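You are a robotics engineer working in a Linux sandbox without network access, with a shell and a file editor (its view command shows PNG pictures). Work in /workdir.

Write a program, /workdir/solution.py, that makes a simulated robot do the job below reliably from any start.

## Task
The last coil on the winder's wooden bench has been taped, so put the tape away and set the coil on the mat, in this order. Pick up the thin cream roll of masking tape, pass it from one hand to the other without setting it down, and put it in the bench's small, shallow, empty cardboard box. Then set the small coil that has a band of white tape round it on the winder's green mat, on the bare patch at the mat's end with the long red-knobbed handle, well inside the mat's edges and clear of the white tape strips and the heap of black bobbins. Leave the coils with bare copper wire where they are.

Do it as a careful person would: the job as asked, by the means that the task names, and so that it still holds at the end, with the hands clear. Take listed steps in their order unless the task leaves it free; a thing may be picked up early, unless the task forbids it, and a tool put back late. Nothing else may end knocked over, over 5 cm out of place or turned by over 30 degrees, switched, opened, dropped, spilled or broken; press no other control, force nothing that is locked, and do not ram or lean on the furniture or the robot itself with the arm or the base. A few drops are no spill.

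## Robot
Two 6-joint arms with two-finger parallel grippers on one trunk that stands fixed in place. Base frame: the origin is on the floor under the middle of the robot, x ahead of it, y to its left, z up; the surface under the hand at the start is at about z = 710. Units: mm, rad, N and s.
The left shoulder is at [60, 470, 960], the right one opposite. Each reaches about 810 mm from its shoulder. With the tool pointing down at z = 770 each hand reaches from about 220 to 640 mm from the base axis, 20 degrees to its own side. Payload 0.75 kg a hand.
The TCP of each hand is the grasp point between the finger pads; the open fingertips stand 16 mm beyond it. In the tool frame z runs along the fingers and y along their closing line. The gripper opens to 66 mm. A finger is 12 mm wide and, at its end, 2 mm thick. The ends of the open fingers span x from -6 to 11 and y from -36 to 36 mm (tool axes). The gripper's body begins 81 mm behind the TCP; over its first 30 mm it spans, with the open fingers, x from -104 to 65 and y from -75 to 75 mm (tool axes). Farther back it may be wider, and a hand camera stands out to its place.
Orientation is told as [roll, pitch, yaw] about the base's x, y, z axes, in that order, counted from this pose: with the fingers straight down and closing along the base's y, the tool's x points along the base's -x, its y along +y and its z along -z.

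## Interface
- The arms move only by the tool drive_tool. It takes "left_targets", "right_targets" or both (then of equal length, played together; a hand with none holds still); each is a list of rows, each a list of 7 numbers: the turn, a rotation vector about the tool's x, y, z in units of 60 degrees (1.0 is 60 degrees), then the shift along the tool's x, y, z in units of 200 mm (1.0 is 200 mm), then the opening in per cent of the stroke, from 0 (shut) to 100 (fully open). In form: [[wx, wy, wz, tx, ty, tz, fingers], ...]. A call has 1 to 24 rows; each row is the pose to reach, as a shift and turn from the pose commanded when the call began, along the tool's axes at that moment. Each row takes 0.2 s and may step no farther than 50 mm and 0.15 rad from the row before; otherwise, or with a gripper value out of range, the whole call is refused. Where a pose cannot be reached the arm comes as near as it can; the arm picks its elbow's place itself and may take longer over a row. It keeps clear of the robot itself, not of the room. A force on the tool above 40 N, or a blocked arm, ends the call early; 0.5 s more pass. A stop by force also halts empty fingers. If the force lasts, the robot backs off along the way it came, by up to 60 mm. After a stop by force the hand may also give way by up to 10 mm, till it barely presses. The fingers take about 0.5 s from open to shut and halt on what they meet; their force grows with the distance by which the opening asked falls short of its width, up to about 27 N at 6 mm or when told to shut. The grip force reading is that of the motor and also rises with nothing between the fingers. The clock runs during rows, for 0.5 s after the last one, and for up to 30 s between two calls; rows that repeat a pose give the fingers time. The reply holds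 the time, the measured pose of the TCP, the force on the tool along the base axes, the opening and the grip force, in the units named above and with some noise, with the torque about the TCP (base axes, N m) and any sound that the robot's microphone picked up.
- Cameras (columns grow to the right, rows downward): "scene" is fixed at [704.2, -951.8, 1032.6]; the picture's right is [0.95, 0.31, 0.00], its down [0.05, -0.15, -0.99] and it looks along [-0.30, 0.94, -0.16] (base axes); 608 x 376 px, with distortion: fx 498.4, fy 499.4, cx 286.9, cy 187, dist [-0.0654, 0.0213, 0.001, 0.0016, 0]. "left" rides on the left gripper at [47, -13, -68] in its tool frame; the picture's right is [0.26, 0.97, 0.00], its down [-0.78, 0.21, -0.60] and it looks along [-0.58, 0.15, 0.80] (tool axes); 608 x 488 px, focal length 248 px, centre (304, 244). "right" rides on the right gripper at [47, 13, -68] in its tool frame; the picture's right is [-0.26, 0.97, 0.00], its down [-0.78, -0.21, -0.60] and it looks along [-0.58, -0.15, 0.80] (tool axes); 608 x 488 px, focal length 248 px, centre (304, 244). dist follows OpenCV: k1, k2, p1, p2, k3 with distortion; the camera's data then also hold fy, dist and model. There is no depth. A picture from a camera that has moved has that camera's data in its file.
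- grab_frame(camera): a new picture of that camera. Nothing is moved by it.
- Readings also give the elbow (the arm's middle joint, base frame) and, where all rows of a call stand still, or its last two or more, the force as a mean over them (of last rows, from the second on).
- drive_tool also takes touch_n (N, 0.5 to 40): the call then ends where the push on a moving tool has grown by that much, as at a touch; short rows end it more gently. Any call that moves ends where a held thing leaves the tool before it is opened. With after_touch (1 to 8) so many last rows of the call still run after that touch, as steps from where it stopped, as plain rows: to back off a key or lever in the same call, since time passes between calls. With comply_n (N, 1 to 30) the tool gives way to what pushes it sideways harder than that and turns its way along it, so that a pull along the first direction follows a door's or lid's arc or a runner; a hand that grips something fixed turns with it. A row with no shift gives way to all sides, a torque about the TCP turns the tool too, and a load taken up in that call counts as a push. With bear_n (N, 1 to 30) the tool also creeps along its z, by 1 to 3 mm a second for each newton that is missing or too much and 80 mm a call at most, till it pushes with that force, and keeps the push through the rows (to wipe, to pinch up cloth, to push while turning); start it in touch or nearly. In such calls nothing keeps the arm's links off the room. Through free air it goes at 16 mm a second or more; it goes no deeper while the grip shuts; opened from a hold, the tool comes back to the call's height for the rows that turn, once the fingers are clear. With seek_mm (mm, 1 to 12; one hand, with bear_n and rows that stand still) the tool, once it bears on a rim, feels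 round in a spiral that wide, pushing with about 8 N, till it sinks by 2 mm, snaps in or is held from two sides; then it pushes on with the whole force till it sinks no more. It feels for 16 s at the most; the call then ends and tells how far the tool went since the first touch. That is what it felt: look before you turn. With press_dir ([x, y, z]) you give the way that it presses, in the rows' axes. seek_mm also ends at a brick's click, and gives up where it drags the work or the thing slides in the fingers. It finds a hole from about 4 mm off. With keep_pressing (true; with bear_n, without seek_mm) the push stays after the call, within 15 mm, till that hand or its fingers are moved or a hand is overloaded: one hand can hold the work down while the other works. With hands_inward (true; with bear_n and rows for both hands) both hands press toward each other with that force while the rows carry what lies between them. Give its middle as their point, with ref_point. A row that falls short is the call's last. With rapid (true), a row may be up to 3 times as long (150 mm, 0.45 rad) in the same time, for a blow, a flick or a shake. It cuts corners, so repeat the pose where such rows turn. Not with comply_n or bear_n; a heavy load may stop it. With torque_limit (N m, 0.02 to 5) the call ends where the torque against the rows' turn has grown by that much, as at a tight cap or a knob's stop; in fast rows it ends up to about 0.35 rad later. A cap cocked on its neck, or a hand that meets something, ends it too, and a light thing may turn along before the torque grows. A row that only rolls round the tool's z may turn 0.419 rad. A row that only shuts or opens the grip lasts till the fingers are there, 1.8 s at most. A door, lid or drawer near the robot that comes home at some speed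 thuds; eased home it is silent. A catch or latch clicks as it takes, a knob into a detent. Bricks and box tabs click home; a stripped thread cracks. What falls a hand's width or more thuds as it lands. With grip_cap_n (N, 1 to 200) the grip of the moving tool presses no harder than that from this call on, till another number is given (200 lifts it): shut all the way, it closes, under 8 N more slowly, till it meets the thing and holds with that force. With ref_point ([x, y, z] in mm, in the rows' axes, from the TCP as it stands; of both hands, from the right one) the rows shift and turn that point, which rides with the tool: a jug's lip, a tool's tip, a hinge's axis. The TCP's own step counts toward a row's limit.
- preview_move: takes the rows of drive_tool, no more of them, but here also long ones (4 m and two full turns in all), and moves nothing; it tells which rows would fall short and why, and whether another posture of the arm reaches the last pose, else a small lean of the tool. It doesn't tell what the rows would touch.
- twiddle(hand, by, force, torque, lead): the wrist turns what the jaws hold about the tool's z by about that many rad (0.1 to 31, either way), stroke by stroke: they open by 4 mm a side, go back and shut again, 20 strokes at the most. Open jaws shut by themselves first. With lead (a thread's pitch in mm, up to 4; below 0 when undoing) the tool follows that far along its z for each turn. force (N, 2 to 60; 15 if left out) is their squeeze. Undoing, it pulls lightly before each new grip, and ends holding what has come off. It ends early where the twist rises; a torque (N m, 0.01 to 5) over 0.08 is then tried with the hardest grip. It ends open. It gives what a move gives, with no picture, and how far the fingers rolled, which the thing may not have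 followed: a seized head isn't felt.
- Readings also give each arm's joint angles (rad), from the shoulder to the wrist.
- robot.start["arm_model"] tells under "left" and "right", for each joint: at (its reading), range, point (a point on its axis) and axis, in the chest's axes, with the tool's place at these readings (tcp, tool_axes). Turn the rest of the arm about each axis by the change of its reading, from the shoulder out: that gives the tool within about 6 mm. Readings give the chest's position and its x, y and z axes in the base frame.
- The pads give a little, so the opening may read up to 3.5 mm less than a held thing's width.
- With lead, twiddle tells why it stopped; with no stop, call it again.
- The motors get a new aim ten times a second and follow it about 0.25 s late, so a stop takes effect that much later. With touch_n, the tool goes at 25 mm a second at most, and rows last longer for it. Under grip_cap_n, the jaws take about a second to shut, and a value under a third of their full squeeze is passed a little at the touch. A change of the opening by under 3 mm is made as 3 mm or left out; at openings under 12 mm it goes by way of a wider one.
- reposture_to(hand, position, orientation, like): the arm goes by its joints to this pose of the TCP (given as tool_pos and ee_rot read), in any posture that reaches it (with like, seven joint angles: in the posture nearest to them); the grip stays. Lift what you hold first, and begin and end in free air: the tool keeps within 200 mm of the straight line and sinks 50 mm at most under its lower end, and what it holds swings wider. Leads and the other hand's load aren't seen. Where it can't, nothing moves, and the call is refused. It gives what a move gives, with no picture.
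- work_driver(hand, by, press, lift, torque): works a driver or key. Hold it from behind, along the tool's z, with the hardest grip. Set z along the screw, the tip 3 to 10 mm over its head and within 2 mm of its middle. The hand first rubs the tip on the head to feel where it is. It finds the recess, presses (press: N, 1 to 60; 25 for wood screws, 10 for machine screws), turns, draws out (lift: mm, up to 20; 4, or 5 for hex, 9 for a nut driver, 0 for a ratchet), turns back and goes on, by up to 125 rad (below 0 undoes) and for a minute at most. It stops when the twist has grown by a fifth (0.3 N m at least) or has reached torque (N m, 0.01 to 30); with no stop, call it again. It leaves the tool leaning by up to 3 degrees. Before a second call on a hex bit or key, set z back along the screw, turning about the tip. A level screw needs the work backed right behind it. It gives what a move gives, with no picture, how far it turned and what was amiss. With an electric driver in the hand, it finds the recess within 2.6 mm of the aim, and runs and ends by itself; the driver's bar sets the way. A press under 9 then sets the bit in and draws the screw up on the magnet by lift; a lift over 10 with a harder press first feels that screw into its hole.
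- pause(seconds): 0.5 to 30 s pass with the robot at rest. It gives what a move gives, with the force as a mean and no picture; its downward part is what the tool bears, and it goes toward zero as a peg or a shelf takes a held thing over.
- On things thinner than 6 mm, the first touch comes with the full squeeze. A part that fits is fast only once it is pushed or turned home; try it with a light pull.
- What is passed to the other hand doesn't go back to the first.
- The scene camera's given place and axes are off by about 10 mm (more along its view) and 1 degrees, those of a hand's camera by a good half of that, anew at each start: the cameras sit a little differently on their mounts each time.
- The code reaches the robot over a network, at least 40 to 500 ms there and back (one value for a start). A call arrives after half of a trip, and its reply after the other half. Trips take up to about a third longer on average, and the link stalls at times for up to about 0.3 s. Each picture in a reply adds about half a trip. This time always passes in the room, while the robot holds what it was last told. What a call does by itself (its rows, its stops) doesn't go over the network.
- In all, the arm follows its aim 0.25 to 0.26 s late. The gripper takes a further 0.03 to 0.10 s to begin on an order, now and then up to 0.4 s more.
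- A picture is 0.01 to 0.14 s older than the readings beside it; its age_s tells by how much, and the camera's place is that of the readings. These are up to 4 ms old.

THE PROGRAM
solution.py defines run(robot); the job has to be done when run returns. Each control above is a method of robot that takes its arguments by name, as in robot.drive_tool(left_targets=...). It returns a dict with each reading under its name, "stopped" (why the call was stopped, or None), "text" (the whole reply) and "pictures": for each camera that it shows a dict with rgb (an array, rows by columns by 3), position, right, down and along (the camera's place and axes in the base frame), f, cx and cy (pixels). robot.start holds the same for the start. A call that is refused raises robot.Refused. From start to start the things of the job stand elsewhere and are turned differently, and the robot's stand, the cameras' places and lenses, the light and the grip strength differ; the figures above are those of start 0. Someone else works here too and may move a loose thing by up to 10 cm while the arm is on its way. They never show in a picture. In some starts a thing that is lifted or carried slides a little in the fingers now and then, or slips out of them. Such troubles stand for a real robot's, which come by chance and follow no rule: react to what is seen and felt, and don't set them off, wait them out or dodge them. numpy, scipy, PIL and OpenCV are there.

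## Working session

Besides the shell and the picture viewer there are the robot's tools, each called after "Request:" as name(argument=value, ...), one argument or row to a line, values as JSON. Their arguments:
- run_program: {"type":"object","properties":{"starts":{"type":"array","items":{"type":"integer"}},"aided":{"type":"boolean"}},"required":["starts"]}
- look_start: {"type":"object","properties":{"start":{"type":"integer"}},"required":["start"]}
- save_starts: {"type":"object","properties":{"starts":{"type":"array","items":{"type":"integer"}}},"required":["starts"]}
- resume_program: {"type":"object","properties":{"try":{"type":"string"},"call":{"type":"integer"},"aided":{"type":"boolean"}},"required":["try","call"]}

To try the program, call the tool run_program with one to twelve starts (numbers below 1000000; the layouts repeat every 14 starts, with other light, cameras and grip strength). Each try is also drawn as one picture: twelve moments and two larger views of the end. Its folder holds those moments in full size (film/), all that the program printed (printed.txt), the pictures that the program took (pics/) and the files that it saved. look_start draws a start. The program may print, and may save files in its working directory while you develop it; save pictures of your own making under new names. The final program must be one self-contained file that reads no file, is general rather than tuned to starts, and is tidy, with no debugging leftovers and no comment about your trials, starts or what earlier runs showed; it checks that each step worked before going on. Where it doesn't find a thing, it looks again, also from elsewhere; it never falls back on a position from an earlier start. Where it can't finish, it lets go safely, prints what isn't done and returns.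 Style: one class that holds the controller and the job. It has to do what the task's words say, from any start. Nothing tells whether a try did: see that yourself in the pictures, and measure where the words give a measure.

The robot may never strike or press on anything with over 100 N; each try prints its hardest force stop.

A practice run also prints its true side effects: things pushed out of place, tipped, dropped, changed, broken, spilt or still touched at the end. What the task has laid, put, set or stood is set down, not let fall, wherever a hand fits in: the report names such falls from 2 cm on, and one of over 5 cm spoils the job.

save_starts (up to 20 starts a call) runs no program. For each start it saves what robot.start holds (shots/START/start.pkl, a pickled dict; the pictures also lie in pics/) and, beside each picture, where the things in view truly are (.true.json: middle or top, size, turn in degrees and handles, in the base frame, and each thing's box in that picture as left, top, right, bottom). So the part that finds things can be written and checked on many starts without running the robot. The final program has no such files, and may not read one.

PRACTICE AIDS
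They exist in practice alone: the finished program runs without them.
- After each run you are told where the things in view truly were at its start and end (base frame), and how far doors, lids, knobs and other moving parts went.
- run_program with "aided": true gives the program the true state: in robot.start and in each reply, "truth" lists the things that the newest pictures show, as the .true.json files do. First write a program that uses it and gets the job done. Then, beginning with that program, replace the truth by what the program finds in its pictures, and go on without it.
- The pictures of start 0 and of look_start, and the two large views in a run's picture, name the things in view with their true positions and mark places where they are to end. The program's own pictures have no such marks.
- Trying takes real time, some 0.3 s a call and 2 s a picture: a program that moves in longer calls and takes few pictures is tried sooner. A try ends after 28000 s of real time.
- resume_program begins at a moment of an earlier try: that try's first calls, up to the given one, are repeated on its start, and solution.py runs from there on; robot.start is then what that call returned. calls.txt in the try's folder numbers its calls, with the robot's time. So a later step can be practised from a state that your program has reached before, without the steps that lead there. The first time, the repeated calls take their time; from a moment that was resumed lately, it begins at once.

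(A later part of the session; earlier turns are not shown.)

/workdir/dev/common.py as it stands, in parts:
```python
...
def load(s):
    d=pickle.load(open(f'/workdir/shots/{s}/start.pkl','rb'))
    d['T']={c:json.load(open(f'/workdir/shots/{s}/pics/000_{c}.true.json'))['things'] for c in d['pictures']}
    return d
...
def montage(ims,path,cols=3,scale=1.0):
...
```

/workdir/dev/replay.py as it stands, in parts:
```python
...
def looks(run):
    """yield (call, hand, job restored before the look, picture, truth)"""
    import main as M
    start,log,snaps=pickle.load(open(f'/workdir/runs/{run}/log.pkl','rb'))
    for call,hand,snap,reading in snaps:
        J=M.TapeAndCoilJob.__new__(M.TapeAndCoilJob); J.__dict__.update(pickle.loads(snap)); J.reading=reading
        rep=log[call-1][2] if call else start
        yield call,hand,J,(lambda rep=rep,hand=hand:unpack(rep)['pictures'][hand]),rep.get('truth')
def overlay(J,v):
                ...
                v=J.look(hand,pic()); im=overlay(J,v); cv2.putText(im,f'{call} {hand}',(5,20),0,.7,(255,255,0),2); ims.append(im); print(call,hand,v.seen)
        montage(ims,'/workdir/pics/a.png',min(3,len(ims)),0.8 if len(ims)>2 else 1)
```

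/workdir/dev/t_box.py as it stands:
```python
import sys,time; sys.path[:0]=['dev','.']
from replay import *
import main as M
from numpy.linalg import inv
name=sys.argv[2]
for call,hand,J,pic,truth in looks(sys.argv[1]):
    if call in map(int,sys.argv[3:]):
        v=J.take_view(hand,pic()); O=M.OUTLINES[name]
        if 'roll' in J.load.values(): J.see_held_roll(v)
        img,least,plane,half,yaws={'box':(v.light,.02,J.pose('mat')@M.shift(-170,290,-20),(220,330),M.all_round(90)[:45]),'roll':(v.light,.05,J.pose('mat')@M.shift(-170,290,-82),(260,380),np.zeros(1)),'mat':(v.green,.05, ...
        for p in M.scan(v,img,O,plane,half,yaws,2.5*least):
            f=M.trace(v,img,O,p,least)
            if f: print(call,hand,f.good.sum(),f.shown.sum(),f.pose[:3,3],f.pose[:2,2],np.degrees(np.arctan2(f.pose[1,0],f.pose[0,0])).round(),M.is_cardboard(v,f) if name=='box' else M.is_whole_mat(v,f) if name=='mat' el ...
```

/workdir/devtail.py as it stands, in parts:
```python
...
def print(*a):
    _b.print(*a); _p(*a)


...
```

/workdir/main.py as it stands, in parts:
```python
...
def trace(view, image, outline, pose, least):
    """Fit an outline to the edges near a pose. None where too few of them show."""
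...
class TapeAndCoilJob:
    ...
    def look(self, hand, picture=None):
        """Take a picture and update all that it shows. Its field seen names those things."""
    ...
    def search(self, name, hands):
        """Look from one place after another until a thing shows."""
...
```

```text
truly, at the end (base frame, mm): started masking tape roll middle [303.0, -13.0, 718.0], turned -155.0 degrees; empty packing box middle [295.0, -11.0, 745.0], turned 156.0 degrees; taped coil middle [595.0, -221.0, 809.0], turned 143.0 degrees; green mat top [605.0, -205.0, 800.0], turned -90.0 degrees; loosely wound reject coil middle [372.0, -320.0, 719.0], turned -90.0 degrees; wound coil middle [648.0, 274.0, 937.0], turned -90.0 degrees; wound coil middle [648.0, -226.0, 937.0], turned -90.0 degrees; turret clamp lever middle [672.0, 370.0, 914.0], turned to -0.0 degrees (shut 0.0, open 55.0); brown scrap box middle [553.0, 456.0, 780.0], turned -86.0 degrees; wound coil middle [648.0, 174.0, 937.0], turned -90.0 degrees; wound coil middle [648.0, -126.0, 937.0], turned -90.0 degrees; emergency stop knob middle [660.0, 554.0, 946.0], slid to 0.0 (shut 0.0, open 7.0); wound coil middle [648.0, 74.0, 937.0], turned -90.0 degrees; empty bobbin middle [697.0, -230.0, 812.0], turned 4.0 degrees; empty bobbin middle [700.0, -205.0, 809.0], turned 90.0 degrees; empty bobbin middle [694.0, -178.0, 812.0], turned -91.0 degrees
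truly, parts that move: tape strip length turns from 0 (shut) to 110 (open) degrees: -0.1 at the start, -0.1 to -0.1 on the way, -0.1 at the end; tape strip length turns from 0 (shut) to 110 (open) degrees: -0.1 at the start, -0.1 to -0.1 on the way, -0.1 at the end; turret clamp lever turns from 0 (shut) to 55 (open) degrees: -0 at the start, -0 to -0 on the way, -0 at the end; emergency stop knob slides from 0 (shut) to 7 (open) mm: 0 at the start, 0 to 0 on the way, 0 at the end; tape strip length turns from 0 (shut) to 110 (open) degrees: -0.1 at the start, -0.1 to -0.1 on the way, -0.1 at the end; tape strip length turns from 0 (shut) to 110 (open) degrees: -0.1 at the start, -0.1 to -0.1 on the way, -0.1 at the end; tape strip length turns from 0 (shut) to 110 (open) degrees: -0.1 at the start, -0.1 to -0.1 on the way, -0.1 at the end; tape strip length turns from 0 (shut) to 110 (open) degrees: -0.1 at the start, -0.1 to -0.1 on the way, -0.1 at the end
Done: the tape is in the box and the taped coil is on the mat.

start 22: the program ran to its end; ended at 226 s after 83 calls; force stops 0; side effects: none; picture: runs/012_start22/film.png
truly, at the start (base frame, mm): started masking tape roll middle [382.0, -224.0, 714.0], turned -155.0 degrees; empty packing box middle [371.0, 90.0, 745.0], turned 161.0 degrees; taped coil middle [478.0, -316.0, 719.0], turned -5.0 degrees; green mat top [605.0, -305.0, 800.0], turned -90.0 degrees; tape strip middle [556.0, 32.0, 800.0], turned -87.0 degrees; tape strip middle [558.0, 4.0, 800.0], turned -87.0 degrees; tape strip middle [557.0, -11.0, 800.0], turned -87.0 degrees; tape strip middle [560.0, 18.0, 800.0], turned -87.0 degrees; tape strip middle [558.0, 48.0, 800.0], turned -87.0 degrees; tape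 strip middle [559.0, -27.0, 800.0], turned -86.0 degrees; tape strip middle [557.0, 62.0, 800.0], turned -87.0 degrees; tape strip middle [559.0, -41.0, 800.0], turned -86.0 degrees; tape strip middle [559.0, -56.0, 800.0], turned -86.0 degrees; tape strip length middle [568.0, 32.0, 800.0], turned to -0.1 degrees (shut 0.0, open 110.0); tape strip middle [559.0, 76.0, 800.0], turned -86.0 degrees; tape strip length middle [570.0, 4.0, 800.0], turned to -0.1 degrees (shut 0.0, open 110.0)
truly, at the end (base frame, mm): started masking tape roll middle [379.0, 91.0, 718.0], turned -82.0 degrees; empty packing box middle [371.0, 90.0, 745.0], turned 161.0 degrees; taped coil middle [591.0, -313.0, 809.0], turned -14.0 degrees; green mat top [605.0, -305.0, 800.0], turned -90.0 degrees; wound coil middle [648.0, -326.0, 937.0], turned -90.0 degrees; tape strip middle [557.0, -225.0, 800.0], turned -85.0 degrees; wound coil middle [648.0, -226.0, 937.0], turned -90.0 degrees; brown scrap box middle [553.0, 356.0, 780.0], turned -86.0 degrees; tape strip length middle [570.0, -224.0, 800.0], turned to -0.1 degrees (shut 0.0, open 110.0); tape strip length middle [582.0, -223.0, 800.0], turned to 0.1 degrees (shut 0.0, open 110.0); tape strip length middle [570.0, -202.0, 800.0], turned to -0.1 degrees (shut 0.0, open 110.0); loosely wound reject coil middle [328.0, -420.0, 719.0], turned -90.0 degrees; tape strip length middle [582.0, -201.0, 800.0], turned to 0.1 degrees (shut 0.0, open 110.0); tape strip length middle [594.0, -222.0, 800.0], turned to 0.0 degrees (shut 0.0, open 110.0); turret clamp lever middle [672.0, 270.0, 914.0], turned to -0.0 degrees (shut 0.0, open 55.0); tape strip length middle [594.0, -200.0, 800.0], turned to -0.0 degrees (shut 0.0, open 110.0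)
truly, parts that move: tape strip length turns from 0 (shut) to 110 (open) degrees: -0.1 at the start, -0.1 to -0.1 on the way, -0.1 at the end; tape strip length turns from 0 (shut) to 110 (open) degrees: -0.1 at the start, -0.1 to -0.1 on the way, -0.1 at the end; turret clamp lever turns from 0 (shut) to 55 (open) degrees: -0 at the start, -0 to -0 on the way, -0 at the end; emergency stop knob slides from 0 (shut) to 7 (open) mm: 0 at the start, 0 to 0 on the way, 0 at the end; yellow reset button slides from 0 (shut) to 4 (open) mm: -0 at the start, -0 to -0 on the way, -0 at the end; tape strip length turns from 0 (shut) to 110 (open) degrees: -0.1 at the start, -0.1 to -0.1 on the way, -0.1 at the end; tape strip length turns from 0 (shut) to 110 (open) degrees: 0.1 at the start, 0.1 to 0.1 on the way, 0.1 at the end; tape strip length turns from 0 (shut) to 110 (open) degrees: -0.1 at the start, -0.1 to -0.1 on the way, -0.1 at the end
Done: the tape is in the box and the taped coil is on the mat.

start 23: the program ran to its end; ended at 233 s after 84 calls; force stops 0; side effects: none; picture: runs/012_start23/film.png
truly, at the start (base frame, mm): started masking tape roll middle [481.0, -97.0, 714.0], turned 1.0 degrees; empty packing box middle [285.0, -76.0, 745.0], turned 113.0 degrees; taped coil middle [248.0, -242.0, 719.0], turned 49.0 degrees; green mat top [605.0, -255.0, 800.0], turned -90.0 degrees; emergency stop knob middle [660.0, 504.0, 946.0], slid to 0.0 (shut 0.0, open 7.0); brown scrap box middle [553.0, 406.0, 780.0], turned -86.0 degrees; yellow reset button middle [680.0, 463.0, 935.0], slid to -0.0 (shut 0.0, open 4.0); broken bobbin middle [500.0, 370.0, 723.0], turned -90.0 degrees; red stop button middle [691.0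, 420.0, 933.0], slid to -0.0 (shut 0.0, open 4.0); wound coil middle [648.0, -276.0, 937.0], turned -90.0 degrees; green start button middle [704.0, 375.0, 931.0], slid to -0.0 (shut 0.0, open 4.0); loosely wound reject coil middle [216.0, -370.0, 719.0], turned -90.0 degrees; turret clamp lever middle [672.0, 320.0, 914.0], turned to -0.0 degrees (shut 0.0, open 55.0); wound coil middle [648.0, -176.0, 937.0], turned -90.0 degrees; tape strip middle [557.0, -175.0, 800.0], turned -85.0 degrees; tape strip length middle [593.0, -172.0, 800.0], turned to 0.0 degrees (shut 0.0, open 110.0)
truly, at the end (base frame, mm): started masking tape roll middle [288.0, -72.0, 718.0], turned 6.0 degrees; empty packing box middle [285.0, -76.0, 745.0], turned 113.0 degrees; taped coil middle [594.0, -270.0, 809.0], turned -124.0 degrees; green mat top [605.0, -255.0, 800.0], turned -90.0 degrees; wound coil middle [648.0, -276.0, 937.0], turned -90.0 degrees; brown scrap box middle [553.0, 406.0, 780.0], turned -86.0 degrees; wound coil middle [648.0, 224.0, 937.0], turned -90.0 degrees; tape strip middle [557.0, -175.0, 800.0], turned -85.0 degrees; wound coil middle [648.0, -176.0, 937.0], turned -90.0 degrees; loosely wound reject coil middle [216.0, -370.0, 719.0], turned -90.0 degrees; tape strip length middle [593.0, -172.0, 800.0], turned to 0.0 degrees (shut 0.0, open 110.0); tape strip length middle [605.0, -171.0, 800.0], turned to -0.1 degrees (shut 0.0, open 110.0); red stop button middle [691.0, 420.0, 933.0], slid to -0.0 (shut 0.0, open 4.0); emergency stop knob middle [660.0, 504.0, 946.0], slid to 0.0 (shut 0.0, open 7.0); yellow reset button middle [680.0, 463.0, 935.0], slid to -0.0 (shut 0.0, open 4.0); green start button middle [704.0, 375.0, 931.0], slid to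 -0.0 (shut 0.0, open 4.0)
truly, parts that move: emergency stop knob slides from 0 (shut) to 7 (open) mm: 0 at the start, 0 to 0 on the way, 0 at the end; yellow reset button slides from 0 (shut) to 4 (open) mm: -0 at the start, -0 to -0 on the way, -0 at the end; red stop button slides from 0 (shut) to 4 (open) mm: -0 at the start, -0 to -0 on the way, -0 at the end; green start button slides from 0 (shut) to 4 (open) mm: -0 at the start, -0 to -0 on the way, -0 at the end; turret clamp lever turns from 0 (shut) to 55 (open) degrees: -0 at the start, -0 to -0 on the way, -0 at the end; tape strip length turns from 0 (shut) to 110 (open) degrees: 0 at the start, 0 to 0 on the way, 0 at the end; tape strip length turns from 0 (shut) to 110 (open) degrees: 0 at the start, 0 to 0 on the way, 0 at the end; tape strip length turns from 0 (shut) to 110 (open) degrees: -0.1 at the start, -0.1 to -0.1 on the way, -0.1 at the end
Done: the tape is in the box and the taped coil is on the mat.

start 25: the program ran to its end; ended at 228 s after 88 calls; force stops 0; side effects: none; picture: runs/012_start25/film.png
truly, at the start (base frame, mm): started masking tape roll middle [412.0, -226.0, 714.0], turned -159.0 degrees; empty packing box middle [283.0, -32.0, 745.0], turned -108.0 degrees; taped coil middle [318.0, -228.0, 719.0], turned -157.0 degrees; green mat top [605.0, -255.0, 800.0], turned -90.0 degrees; tape strip middle [557.0, -20.0, 800.0], turned -86.0 degrees; tape strip middle [557.0, -35.0, 800.0], turned -86.0 degrees; tape strip middle [559.0, -6.0, 800.0], turned -86.0 degrees; tape strip middle [559.0, 9.0, 800.0], turned -86.0 degrees; tape strip middle [560.0, -49.0, 800.0], turned -86.0 degrees; tape strip middle [559.0, 23.0, 800.0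], turned -86.0 degrees; tape strip middle [557.0, 39.0, 800.0], turned -87.0 degrees; tape strip middle [559.0, -63.0, 800.0], turned -87.0 degrees; tape strip length middle [569.0, -19.0, 800.0], turned to -0.1 degrees (shut 0.0, open 110.0); tape strip middle [560.0, -78.0, 800.0], turned -87.0 degrees; tape strip middle [558.0, 54.0, 800.0], turned -87.0 degrees; tape strip length middle [570.0, -34.0, 800.0], turned to -0.1 degrees (shut 0.0, open 110.0)
truly, at the end (base frame, mm): started masking tape roll middle [283.0, -39.0, 718.0], turned 159.0 degrees; empty packing box middle [283.0, -32.0, 745.0], turned -108.0 degrees; taped coil middle [595.0, -267.0, 809.0], turned 60.0 degrees; green mat top [605.0, -255.0, 800.0], turned -90.0 degrees; wound coil middle [648.0, -276.0, 937.0], turned -90.0 degrees; wound coil middle [648.0, 224.0, 937.0], turned -90.0 degrees; brown scrap box middle [553.0, 406.0, 780.0], turned -86.0 degrees; tape strip middle [557.0, -175.0, 800.0], turned -85.0 degrees; loosely wound reject coil middle [227.0, -370.0, 719.0], turned -90.0 degrees; wound coil middle [648.0, -176.0, 937.0], turned -90.0 degrees; tape strip middle [558.0, -153.0, 800.0], turned -85.0 degrees; tape strip middle [557.0, 112.0, 800.0], turned -87.0 degrees; red stop button middle [691.0, 421.0, 933.0], slid to -0.0 (shut 0.0, open 4.0); wound coil middle [648.0, 124.0, 937.0], turned -90.0 degrees; green start button middle [704.0, 375.0, 931.0], slid to -0.0 (shut 0.0, open 4.0); yellow reset button middle [680.0, 463.0, 935.0], slid to -0.0 (shut 0.0, open 4.0)
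truly, parts that move: tape strip length turns from 0 (shut) to 110 (open) degrees: -0.1 at the start, -0.1 to -0.1 on the way, -0.1 at the end; tape strip length turns from 0 (shut) to 110 (open) degrees: -0.1 at the start, -0.1 to -0.1 on the way, -0.1 at the end; turret clamp lever turns from 0 (shut) to 55 (open) degrees: -0 at the start, -0 to -0 on the way, -0 at the end; red stop button slides from 0 (shut) to 4 (open) mm: -0 at the start, -0 to -0 on the way, -0 at the end; green start button slides from 0 (shut) to 4 (open) mm: -0 at the start, -0 to -0 on the way, -0 at the end; emergency stop knob slides from 0 (shut) to 7 (open) mm: 0 at the start, 0 to 0 on the way, 0 at the end; yellow reset button slides from 0 (shut) to 4 (open) mm: -0 at the start, -0 to -0 on the way, -0 at the end; tape strip length turns from 0 (shut) to 110 (open) degrees: -0.1 at the start, -0.1 to -0.1 on the way, -0.1 at the end
Done: the tape is in the box and the taped coil is on the mat.

start 27: the program ran to its end; ended at 225 s after 80 calls; force stops 0; side effects: none; picture: runs/012_start27/film.png
truly, at the start (base frame, mm): started masking tape roll middle [467.0, 40.0, 714.0], turned 122.0 degrees; empty packing box middle [296.0, -41.0, 745.0], turned -96.0 degrees; taped coil middle [275.0, -212.0, 719.0], turned -65.0 degrees; green mat top [605.0, -205.0, 800.0], turned -90.0 degrees; tape strip middle [559.0, 73.0, 800.0], turned -86.0 degrees; tape strip middle [556.0, 132.0, 800.0], turned -87.0 degrees; tape strip middle [559.0, 59.0, 800.0], turned -86.0 degrees; tape strip middle [560.0, 117.0, 800.0], turned -87.0 degrees; tape strip middle [559.0, 44.0, 800.0], turned -86.0 degrees; tape strip middle [558.0, 147.0, 800.0], turned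 -87.0 degrees; wound coil middle [648.0, 74.0, 937.0], turned -90.0 degrees; tape strip middle [557.0, 30.0, 800.0], turned -86.0 degrees; tape strip middle [557.0, 162.0, 800.0], turned -87.0 degrees; tape strip length middle [569.0, 89.0, 800.0], turned to -0.1 degrees (shut 0.0, open 110.0); tape strip length middle [570.0, 104.0, 800.0], turned to -0.1 degrees (shut 0.0, open 110.0); tape strip middle [557.0, 15.0, 800.0], turned -86.0 degrees
truly, at the end (base frame, mm): started masking tape roll middle [298.0, -33.0, 718.0], turned 109.0 degrees; empty packing box middle [296.0, -41.0, 745.0], turned -96.0 degrees; taped coil middle [592.0, -215.0, 809.0], turned 152.0 degrees; green mat top [605.0, -205.0, 800.0], turned -90.0 degrees; wound coil middle [648.0, 274.0, 937.0], turned -90.0 degrees; wound coil middle [648.0, -226.0, 937.0], turned -90.0 degrees; loosely wound reject coil middle [253.0, -320.0, 719.0], turned -90.0 degrees; wound coil middle [648.0, 174.0, 937.0], turned -90.0 degrees; brown scrap box middle [553.0, 456.0, 780.0], turned -86.0 degrees; wound coil middle [648.0, -126.0, 937.0], turned -90.0 degrees; green start button middle [704.0, 425.0, 931.0], slid to -0.0 (shut 0.0, open 4.0); red stop button middle [691.0, 470.0, 933.0], slid to -0.0 (shut 0.0, open 4.0); yellow reset button middle [680.0, 513.0, 935.0], slid to -0.0 (shut 0.0, open 4.0); wound coil middle [648.0, 74.0, 937.0], turned -90.0 degrees; emergency stop knob middle [660.0, 554.0, 946.0], slid to 0.0 (shut 0.0, open 7.0); empty bobbin middle [697.0, -230.0, 812.0], turned 4.0 degrees
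truly, parts that move: tape strip length turns from 0 (shut) to 110 (open) degrees: -0.1 at the start, -0.1 to -0.1 on the way, -0.1 at the end; tape strip length turns from 0 (shut) to 110 (open) degrees: -0.1 at the start, -0.1 to -0.1 on the way, -0.1 at the end; tape strip length turns from 0 (shut) to 110 (open) degrees: -0.1 at the start, -0.1 to -0.1 on the way, -0.1 at the end; turret clamp lever turns from 0 (shut) to 55 (open) degrees: -0 at the start, -0 to -0 on the way, -0 at the end; tape strip length turns from 0 (shut) to 110 (open) degrees: -0.1 at the start, -0.1 to -0.1 on the way, -0.1 at the end; tape strip length turns from 0 (shut) to 110 (open) degrees: -0.1 at the start, -0.1 to -0.1 on the way, -0.1 at the end; tape strip length turns from 0 (shut) to 110 (open) degrees: -0.1 at the start, -0.1 to -0.1 on the way, -0.1 at the end; tape strip length turns from 0 (shut) to 110 (open) degrees: -0.1 at the start, -0.1 to -0.1 on the way, -0.1 at the end
Done: the tape is in the box and the taped coil is on the mat.

start 31: the program ran to its end; ended at 249 s after 97 calls; force stops 0; side effects: none; picture: runs/012_start31/film.png
truly, at the start (base frame, mm): started masking tape roll middle [503.0, -29.0, 714.0], turned -144.0 degrees; empty packing box middle [307.0, 104.0, 745.0], turned 82.0 degrees; taped coil middle [325.0, -191.0, 719.0], turned -131.0 degrees; green mat top [605.0, -205.0, 800.0], turned -90.0 degrees; tape strip middle [557.0, 88.0, 800.0], turned -87.0 degrees; tape strip middle [558.0, 103.0, 800.0], turned -87.0 degrees; tape strip middle [556.0, 132.0, 800.0], turned -87.0 degrees; tape strip middle [559.0, 73.0, 800.0], turned -86.0 degrees; tape strip middle [559.0, 59.0, 800.0], turned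 -86.0 degrees; tape strip middle [560.0, 117.0, 800.0], turned -87.0 degrees; tape strip middle [559.0, 44.0, 800.0], turned -86.0 degrees; tape strip middle [558.0, 147.0, 800.0], turned -87.0 degrees; tape strip middle [557.0, 30.0, 800.0], turned -86.0 degrees; wound coil middle [648.0, 74.0, 937.0], turned -90.0 degrees; tape strip middle [557.0, 162.0, 800.0], turned -87.0 degrees; tape strip length middle [569.0, 89.0, 800.0], turned to -0.1 degrees (shut 0.0, open 110.0)
truly, at the end (base frame, mm): started masking tape roll middle [311.0, 115.0, 718.0], turned 41.0 degrees; empty packing box middle [307.0, 104.0, 745.0], turned 82.0 degrees; taped coil middle [604.0, -209.0, 809.0], turned -32.0 degrees; green mat top [605.0, -205.0, 800.0], turned -90.0 degrees; wound coil middle [648.0, 274.0, 937.0], turned -90.0 degrees; wound coil middle [648.0, -226.0, 937.0], turned -90.0 degrees; tape strip middle [558.0, 206.0, 800.0], turned -86.0 degrees; tape strip middle [559.0, 191.0, 800.0], turned -86.0 degrees; tape strip middle [559.0, 176.0, 800.0], turned -86.0 degrees; tape strip middle [557.0, 162.0, 800.0], turned -87.0 degrees; turret clamp lever middle [672.0, 370.0, 914.0], turned to -0.0 degrees (shut 0.0, open 55.0); wound coil middle [648.0, 174.0, 937.0], turned -90.0 degrees; brown scrap box middle [553.0, 456.0, 780.0], turned -86.0 degrees; loosely wound reject coil middle [214.0, -320.0, 719.0], turned -90.0 degrees; tape strip middle [558.0, 147.0, 800.0], turned -87.0 degrees; tape strip middle [557.0, -125.0, 800.0], turned -85.0 degrees
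truly, parts that move: tape strip length turns from 0 (shut) to 110 (open) degrees: -0.1 at the start, -0.1 to -0.1 on the way, -0.1 at the end; turret clamp lever turns from 0 (shut) to 55 (open) degrees: -0 at the start, -0 to -0 on the way, -0 at the end; tape strip length turns from 0 (shut) to 110 (open) degrees: -0.1 at the start, -0.1 to -0.1 on the way, -0.1 at the end; tape strip length turns from 0 (shut) to 110 (open) degrees: -0.1 at the start, -0.1 to -0.1 on the way, -0.1 at the end; tape strip length turns from 0 (shut) to 110 (open) degrees: 0.1 at the start, 0.1 to 0.1 on the way, 0.1 at the end; tape strip length turns from 0 (shut) to 110 (open) degrees: 0 at the start, 0 to 0 on the way, 0 at the end; tape strip length turns from 0 (shut) to 110 (open) degrees: -0 at the start, -0 to -0 on the way, -0 at the end; tape strip length turns from 0 (shut) to 110 (open) degrees: -0.1 at the start, -0.1 to -0.1 on the way, -0.1 at the end
Trouble: the roll is no longer where it was
Done: the tape is in the box and the taped coil is on the mat.
```

```bash
cd /workdir && cat > dev/sum.py <<'E'
import sys,re
for run in sys.argv[1:]:
    o=[];F=0
    for l in open(run+'/trace.txt'):
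        m=re.match(r'\[(\d+) t=\d+\] +(\w+) ?(\w*)',l)
        if not m: o.append('<<'+l.strip()[:60]+'>>') if not l.startswith('Done') else 0; continue
        if m[2].isupper(): o.append(f'|{m[1]}{m[2]}')
        elif m[2]=='look':
            s=''.join(x[0] for x in re.findall(r"'(\w+)'",l)); h=re.search(r'held \[(.*?)\] n \[ *(\S+)',l)
            o.append(m[3][0].upper()+s+'c'*len(re.findall(r' c\[',l))+('(%.0f,%.0f,%.0f°)'%(float(h[1].split()[0]),float(h[1].split()[2]),float(h[2])) if h else ''))
        elif m[2]=='grip' and ' 0 ->' in l: o.append('w'+l.split('->')[1].split()[0])
        f=re.search(r'F \[(.*?)\]',l)
        if f: F=max(F,sum(float(x)**2 for x in f[1].split(','))**.5)
    print(run.split('/')[-1],'F%.0f'%F,*o[3:])
E
python dev/sum.py runs/012_*; python - <<'E'
import pickle
start,log,snaps=pickle.load(open('/workdir/runs/012_start16/log.pkl','rb'))
for i,(n,k,r) in enumerate([(0,0,start)]+log):
    t=[x for x in (r.get('truth') or []) if 'strip end' in x['name']]
    if t and n in (0,'grab_frame'): print(i,r.get('time'),[{a:b for a,b in x.items() if a not in('box','name','size')} for x in t][:1])
E
```

```text
012_start14 F17 Rmcc Rmrc L Lbr |12PICK_ROLL Rr Rr Rr w6.4 Rr(3,9,-11°) |23PASS_ROLL Lbrc(4,9,-7°) Lbr(4,8,-6°) Lbr(4,9,-7°) w5.2 |42LAY_ROLL Lbr(4,2,-0°) Lbr(4,2,0°) Lbr Rmc |57PICK_COIL |57INSPECT Rc Rc Rc w22.6 |67SET_COIL R |77RECOVER <<cpu 12 s>>
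012_start15 F21 Rmc Rmrc Lbm Lbmr |14PICK_ROLL Rrc Rrc Rrc w6.6 Rr(3,9,-12°) |25PASS_ROLL Lmrcc(3,9,-11°) Lrc(4,9,-11°) Lrc(4,10,-11°) w6.4 |42LAY_ROLL Lbr(4,3,1°) Lbr(4,3,1°) Lbr Rmcc |56PICK_COIL |56INSPECT Rcc Rc Rc w23.4 |67SET_COIL Rm |76RECOVER <<cpu 12 s>>
012_start16 F18 Rmc Rmrcc Lbc Lbmr |13PICK_ROLL Rr Rr Rr w6.5 Rr(4,10,-11°) |24PASS_ROLL Lrc(4,9,-12°) Lrc(3,10,-12°) Lrc(3,9,-11°) w6.2 |43LAY_ROLL Lbr(4,4,-1°) Lbr(4,2,-0°) Lbr Rmcc |57PICK_COIL |57INSPECT Rc Rcc Rcc w23.2 |68SET_COIL Rm |79RECOVER <<cpu 12 s>>
012_start18 F21 Rbmc Rbmrc Lmc Lbmr |12PICK_ROLL Rrc Rr Rr w5.5 Rr(3,16,0°) |24PASS_ROLL Lbrc(2,15,-1°) Lrc(2,15,-1°) Lr(2,15,-1°) w5.2 |42LAY_ROLL Lr(4,2,2°) |46SEARCH Lr(4,1,1°) Lbr(4,2,1°) Lr(4,2,2°) Lbr(4,2,1°) Lbr Rmc |65PICK_COIL |65INSPECT Rcc |68INSPECT Rc Rc Rc w22.9 |80SET_COIL R |91RECOVER <<cpu 13 s>>
012_start19 F16 Rmrcc Rmrc Lb Lbm |13PICK_ROLL Rr Rr Rr w5.7 Rr(3,7,-2°) |24PASS_ROLL Lmr(2,6,-1°) Lrc(3,7,-1°) Lr(3,7,-0°) w5.3 |41LAY_ROLL Lbr(4,2,-0°) Lr(4,1,0°) Lbr Rm |55PICK_COIL |55INSPECT Rc Rc Rc w23.2 |65SET_COIL R |74RECOVER <<cpu 12 s>>
012_start20 F19 Rmcc Rmrcc Lb Lb |13PICK_ROLL Rrc Rr Rr w5.5 Rr(5,9,-0°) |24PASS_ROLL Lbrc(5,10,-1°) Lr(5,10,1°) Lrc(4,9,0°) w5.2 |43LAY_ROLL Lbr(3,4,0°) Lbr(3,4,1°) Lbr Rmcc |57PICK_COIL |57INSPECT Rcc Rcc Rc w24.8 |68SET_COIL R |77RECOVER <<cpu 12 s>>
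012_start21 F19 Rmrccc Rbmrcc L Lbmr |12PICK_ROLL Rr Rr Rr w5.8 Rr(2,10,-12°) |23PASS_ROLL Lbrc(1,7,-13°) Lrcc(1,8,-13°) Lrcc(1,6,-12°) w5.4 |42LAY_ROLL Lbr(4,3,1°) Lbr(4,3,1°) Lbrc Rmcc |58PICK_COIL |58INSPECT Rc Rccc Rc w23.1 |69SET_COIL R |78RECOVER <<cpu 12 s>>
012_start22 F14 Rmrcc Rmrcc Lb Lbm |15PICK_ROLL Rrc Rr Rr w6.5 Rr(3,8,-2°) |26PASS_ROLL Lbrc(3,10,0°) Lbrc(3,11,-1°) Lrc(3,11,-0°) w5.4 |45LAY_ROLL Lbr(3,11,1°) Lbr(2,11,0°) Lbr Rmcc |61PICK_COIL |61INSPECT Rc Rc Rc w23.6 |72SET_COIL R |81RECOVER <<cpu 12 s>>
012_start23 F18 Rbmcc Rbmrc L Lbmrcc |14PICK_ROLL Rrc Rr Rr w5.2 Rr(2,9,-1°) |26PASS_ROLL Lbrcc(2,7,3°) Lr(2,5,0°) Lr(2,6,0°) w5.2 |44LAY_ROLL Lbmr(4,3,-1°) Lr(3,3,-1°) Lbrccc Rm |60PICK_COIL |60INSPECT Rc Rrcc Rcc w23.4 |72SET_COIL Rm |82RECOVER <<cpu 13 s>>
012_start25 F16 Rmrcc Rbmrc L Lbm |15PICK_ROLL Rr Rr Rr w5.2 Rr(2,8,0°) |26PASS_ROLL Lbr(2,12,-1°) Lbr(1,12,0°) Lbrc(1,13,-0°) w5.2 |43LAY_ROLL Lr(3,3,-0°) |46SEARCH Lr(3,3,-0°) Lbr(3,2,-1°) Lbr(2,10,-1°) Lr(3,11,0°) Lbr Rm |64PICK_COIL |64INSPECT Rc Rc Rc w23.1 |75SET_COIL R |86RECOVER <<cpu 13 s>>
012_start27 F18 Rbmcc Rbmrc Lm Lbmr |12PICK_ROLL Lr Lr Lr w5.4 Lr(4,8,-1°) |24PASS_ROLL Rbr(2,10,1°) Rbr(2,10,1°) Rbr(2,9,1°) w6.0 |42LAY_ROLL Rbr(4,5,-0°) Rr(4,5,-2°) Rbrc Rm |55PICK_COIL |55INSPECT Rcc Rcc Rcc w22.8 |67SET_COIL R |78RECOVER <<cpu 11 s>>
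012_start31 F21 Rmcc Rmrc Lb Lbmr |12PICK_ROLL Rr Rr Rrc Rc <<Trouble: the roll is no longer where it was>> |22RECOVER |25SEARCH Rmcc Rrc |30PICK_ROLL Rr Rr Rr w6.5 Rr(3,10,-22°) |41PASS_ROLL Lmr(5,7,-26°) Lr(5,8,-25°) Lrc(5,8,-26°) w5.3 |61LAY_ROLL Lbr(3,5,-6°) Lbr(3,5,-6°) Lbr Rm |75PICK_COIL |75INSPECT Rc Rc Rc w21.0 |85SET_COIL R |95RECOVER <<cpu 16 s>>
6 None [{'centre': [678.0, 123.0, 805.0], 'moves': 'turns', 'axis': [0.05, -1.0, 0.0], 'pivot': [676.0, 120.0, 800.0], 'now': 71.7, 'shut_open': [0.0, 110.0]}]
79 None [{'centre': [679.0, -117.0, 800.0], 'moves': 'turns', 'axis': [0.08, -1.0, 0.0], 'pivot': [673.0, -120.0, 800.0], 'now': 0.0, 'shut_open': [0.0, 110.0]}]
```

```bash
cd /workdir && sed -n '17,48p' runs/012_start18/trace.txt | cut -c1-200 | grep -v "move left"; sed -n '/PICK_COIL/,+9p' runs/012_start18/trace.txt | cut -c1-220; grep " c\[" runs/012_start18/trace.txt | sed 's/\].*look/ /; s/\[.b.* c\[/ c[/' | grep -o '^\S* *\S*\| c\[.*' | paste - - ; sed -n '16,28p' runs/012_start31/trace.txt | cut -c1-200; python dev/t_box.py 012_start18 box 46 52;  python dev/t_box.py 012_start25 box 46; cat > dev/ov.py <<'E'
import sys; sys.path[:0]=['dev','.']
from replay import *
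ims=[]
for a in sys.argv[1:]:
    run,calls=a.split(':'); want=list(map(int,calls.split(',')))
    for call,hand,J,pic,truth in looks(run):
        if want and call>=want[0]:
            want.pop(0); v=J.look(hand,pic()); im=overlay(J,v); cv2.putText(im,f'{run} {call} {hand}',(5,480),0,.7,(255,255,0),2); ims.append(im); print(run,call,hand,v.seen)
montage(ims,'/workdir/pics/a.png',min(3,len(ims)),0.8 if len(ims)>2 else 1)
E
python dev/ov.py 012_start18:24,46,68 012_start25:46 012_start31:20,22
```

```text
[16 t=41]   grip right 36 -> 35.9 0.0 F [0.1, -1.1, -2.4]
[17 t=44]   move right [483.  -73.9 757.3] miss [-1.4 -1.3 -3.2] F [0.6, 0.2, -3.7] w 35.9  
[18 t=44]   look right ['roll'] roll[ 0.2 -4.6 -0.8] box[ 1.4 -0.3 -0.6] mat[-5.9 -5.3 -0.7] z709.3 
[19 t=47]   move right [482.8 -73.6 737.5] miss [-1.1 -0.4 -3.5] F [12.7, 12.9, -4.0] w 35.9  
[20 t=47]   look right ['roll'] roll[ 0.1 -4.7 -0.8] box[ 1.4 -0.4 -0.7] mat[-5.9 -5.3 -0.8] z709.3 
[21 t=50]   move right [484.8 -71.4 729.9] miss [0.9 1.9 4.9] F [-14.2, -13.2, 1.5] w 35.9 T 
[22 t=51]   grip right 0 -> 5.5 31.0 F [-8.3, -6.4, 0.7]
[23 t=54]   move right [487.3 -69.4 767.5] miss [1.6 1.8 6.7] F [12.0, 12.8, -1.1] w 5.5  
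[24 t=54]   look right ['roll'] roll[-3.5 -8.2 -1.6]tilt7 box[ 1.4 -0.4 -0.7] mat[-5.9 -5.4 -0.8] z709.2 held [  2.8 -36.5  15.6] n [ 0.3 -3.3]
[24 t=54] PASS_ROLL right left
[26 t=64]   move right [363.5 -13.5 932.1] miss [ 0.8  0.  -0.8] F [-8.2, -5.0, 0.9] w 5.5  
[29 t=72]   look left ['box', 'roll'] roll[-2.2 -5.3 -1.5]tilt90 box[ 2.4 -0.3 -0.4] mat[-6.  -6.5 -0.5] z709.6 held [  2.5 -37.   14.7] n [-0.9 -2.1] c[ 387.3 -215.8]0.57/0.5/0
[30 t=74]   grip left 36 -> 35.9 0.1 F [0.1, -0.7, -1.1]
[32 t=78]   look left ['roll'] roll[-1.8 -5.1 -0.5]tilt90 box[ 2.3 -0.2 -0.4] mat[-6.1 -6.5 -0.4] z709.6 held [  2.2 -36.8  14.9] n [-0.8 -1.5] c[ 387.3 -215.7]0.58/0.5/0
[34 t=80]   look left ['roll'] roll[-1.6 -4.9 -1.1]tilt90 box[ 2.3 -0.2 -0.4] mat[-6.1 -6.5 -0.5] z709.6 held [  1.9 -36.8  15.2] n [-1.2 -1.7]
[36 t=86]   grip left 0 -> 5.2 31.0 F [5.9, -4.3, -0.5]
[37 t=88]   grip right 32 -> 32.2 0.0 F [1.3, 0.7, -2.5]
[38 t=91]   move right [366.  -75.3 937.3] miss [ 1.4 -0.3  0.9] F [-0.5, -2.1, -2.1] w 32.2  
[39 t=93]   grip right 66.0 -> 65.9 0.1 F [-0.8, -2.3, -2.0]
[42 t=106]   move right [ 371.  -320.3 1003.8] miss [ 1.  -0.3  3.8] F [3.5, 1.7, 2.0] w 65.9  
[42 t=106] LAY_ROLL left
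[46 t=120]   look left ['roll'] roll[ 4.5 -4.8  0.6]tilt179 box[ 2.3 -0.2 -0.4] mat[-6.1 -6.5 -0.4] z709.6 held [ 4.1 35.6  1.5] n [ 1.7 -0.1]
[46 t=120] SEARCH box
[49 t=128]   look left ['roll'] roll[10.7  1.   0.2]tilt164 box[ 2.3 -0.2 -0.4] mat[-6.1 -6.5 -0.4] z709.6 held [ 4.  35.4  1.2] n [ 1.2 -0.1]
[51 t=132]   look left ['box', 'roll'] roll[ 7.9 -1.4 -0.5]tilt165 box[ 2.6 -0.2 -0.2] mat[-6.3 -6.8 -0.2] z709.8 held [ 4.  35.4  1.9] n [ 0.8 -0.3]
[65 t=168] PICK_COIL right
[65 t=168] INSPECT
[67 t=178]   move right [ 316.7 -359.5  769.1] miss [1.1 0.3 0.3] F [0.2, 0.4, -1.1] w 65.9  
[68 t=178]   look right [] roll[ 1.6 -2.9 -0.2]tilt180 box[ 2.7 -0.2 -0.1] mat[-6.6 -6.9 -0.2] z709.8  c[ 264.4 -321.5]0.73/1.0/8 c[ 153.1 -271.6]0.26/0.5/0
[68 t=178] INSPECT
[70 t=187]   move right [ 339.9 -264.5  763.8] miss [0.9 2.2 0.1] F [6.9, 5.4, -4.4] w 65.9  
[71 t=187]   look right [] roll[ 1.7 -2.9 -0.2]tilt180 box[ 2.7 -0.2 -0.1] mat[-6.6 -6.9 -0.2] z709.8  c[ 390.7 -218.7]0.79/0.0/9
[73 t=196]   move right [ 393.1 -228.3  781. ] miss [-0.4 -2.2 -1.3] F [0.8, 1.0, -0.8] w 65.9  
[74 t=196]   look right [] roll[ 1.7 -2.9 -0.2]tilt180 box[ 2.7 -0.2 -0.1] mat[-6.6 -6.8 -0.2] z709.8  c[ 389.9 -218. ]0.74/0.0/9
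[75 t=199]   move right [ 392.3 -225.5  755.1] miss [-0.5 -0.2 -0.3] F [3.9, 1.0, -2.8] w 65.9  
[0 t=0	 c[ 392.1 -211.2]0.81/0.5/0 c[ 265.8 -314.4]0.77/0.5/0
[0 t=0	 c[ 399.2 -204.4]0.70/0.0/2
[5 t=9	 c[ 266.1 -310.3]0.80/0.5/0
[7 t=14	 c[ 390.8 -210.6]0.84/0.5/0
[9 t=19	 c[328.   66.7]0.33/0.5/0
[15 t=38	 c[557.6 -82.4]0.29/0.5/0
[29 t=72	 c[ 387.3 -215.8]0.57/0.5/0
[32 t=78	 c[ 387.3 -215.7]0.58/0.5/0
[65 t=168	 c[ 388.5 -217.2]0.93/0.5/0
[68 t=178	 c[ 264.4 -321.5]0.73/1.0/8 c[ 153.1 -271.6]0.26/0.5/0
[71 t=187	 c[ 390.7 -218.7]0.79/0.0/9
[74 t=196	 c[ 389.9 -218. ]0.74/0.0/9
[76 t=199	 c[ 389.9 -218. ]0.72/0.0/9
[15 t=34]   look right ['roll'] roll[ 6.8 -4.  -1.5] box[ 3.5  3.  -1.5] mat[ 6.4 -2.3 -1.8] z708.4 
[16 t=37]   move right [473.3 -13.6 799.2] miss [1.2 0.7 2.5] F [1.0, 3.1, -0.6] w 66.0  
[17 t=37]   look right ['roll'] roll[ 5.8 -4.6 -2. ] box[ 2.9  2.3 -2. ] mat[ 4.7 -4.  -2.3] z707.9 
[18 t=39]   grip right 36 -> 36.0 0.1 F [-1.6, -0.4, -0.7]
[19 t=43]   move right [469.9 -16.6 758.1] miss [-1.3 -1.9 -3.1] F [-9.6, -9.7, -1.5] w 36.0  
[20 t=43]   look right ['roll'] roll[ 7.7 -3.9 -2.7] box[ 2.4  1.5 -2.7] mat[ 4.  -5.3 -3. ] z707.2  c[551.2 -44.1]0.39/0.5/0
[21 t=46]   move right [474.3 -14.9 740.4] miss [ 1.2 -0.7 -1.1] F [3.5, 2.5, -3.0] w 36.0  
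[22 t=46]   look right [] roll[ 7.7 -3.9 -2.7] box[ 2.4  1.5 -2.7] mat[ 4.  -5.3 -3. ] z707.2  c[548.3 -51.7]0.38/0.5/0
Trouble: the roll is no longer where it was
[22 t=46] RECOVER
[23 t=48]   grip right 50.0 -> 50.0 0.1 F [5.9, 5.0, -2.3]
[24 t=51]   move right [461.3 -40.1 806.7] miss [ 0.8 -1.7  1.8] F [-9.4, -10.3, -1.5] w 50.0  
[25 t=53]   grip right 66.0 -> 66.0 0.2 F [-10.9, -11.3, -0.6]
012_start18 24 right {'roll'}
012_start18 46 left {'roll'}
012_start18 68 right set()
012_start25 46 left {'roll'}
012_start31 20 right {'roll'}
012_start31 22 right set()Traceback (most recent call last):
  File "/workdir/dev/t_box.py", line 13, in <module>
    if f: print(call,hand,f.good.sum(),f.shown.sum(),f.pose[:3,3],f.pose[:2,2],np.degrees(np.arctan2(f.pose[1,0],f.pose[0,0])).round(),M.is_cardboard(v,f) if name=='box' else M.is_whole_mat(v,f) if name=='mat' else '')
                                                                                                                                       ^^^^^^^^^^^^^^
AttributeError: module 'main' has no attribute 'is_cardboard'
Traceback (most recent call last):
  File "/workdir/dev/t_box.py", line 13, in <module>
    if f: print(call,hand,f.good.sum(),f.shown.sum(),f.pose[:3,3],f.pose[:2,2],np.degrees(np.arctan2(f.pose[1,0],f.pose[0,0])).round(),M.is_cardboard(v,f) if name=='box' else M.is_whole_mat(v,f) if name=='mat' else '')
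                                                                                                                                       ^^^^^^^^^^^^^^
AttributeError: module 'main' has no attribute 'is_cardboard'
```

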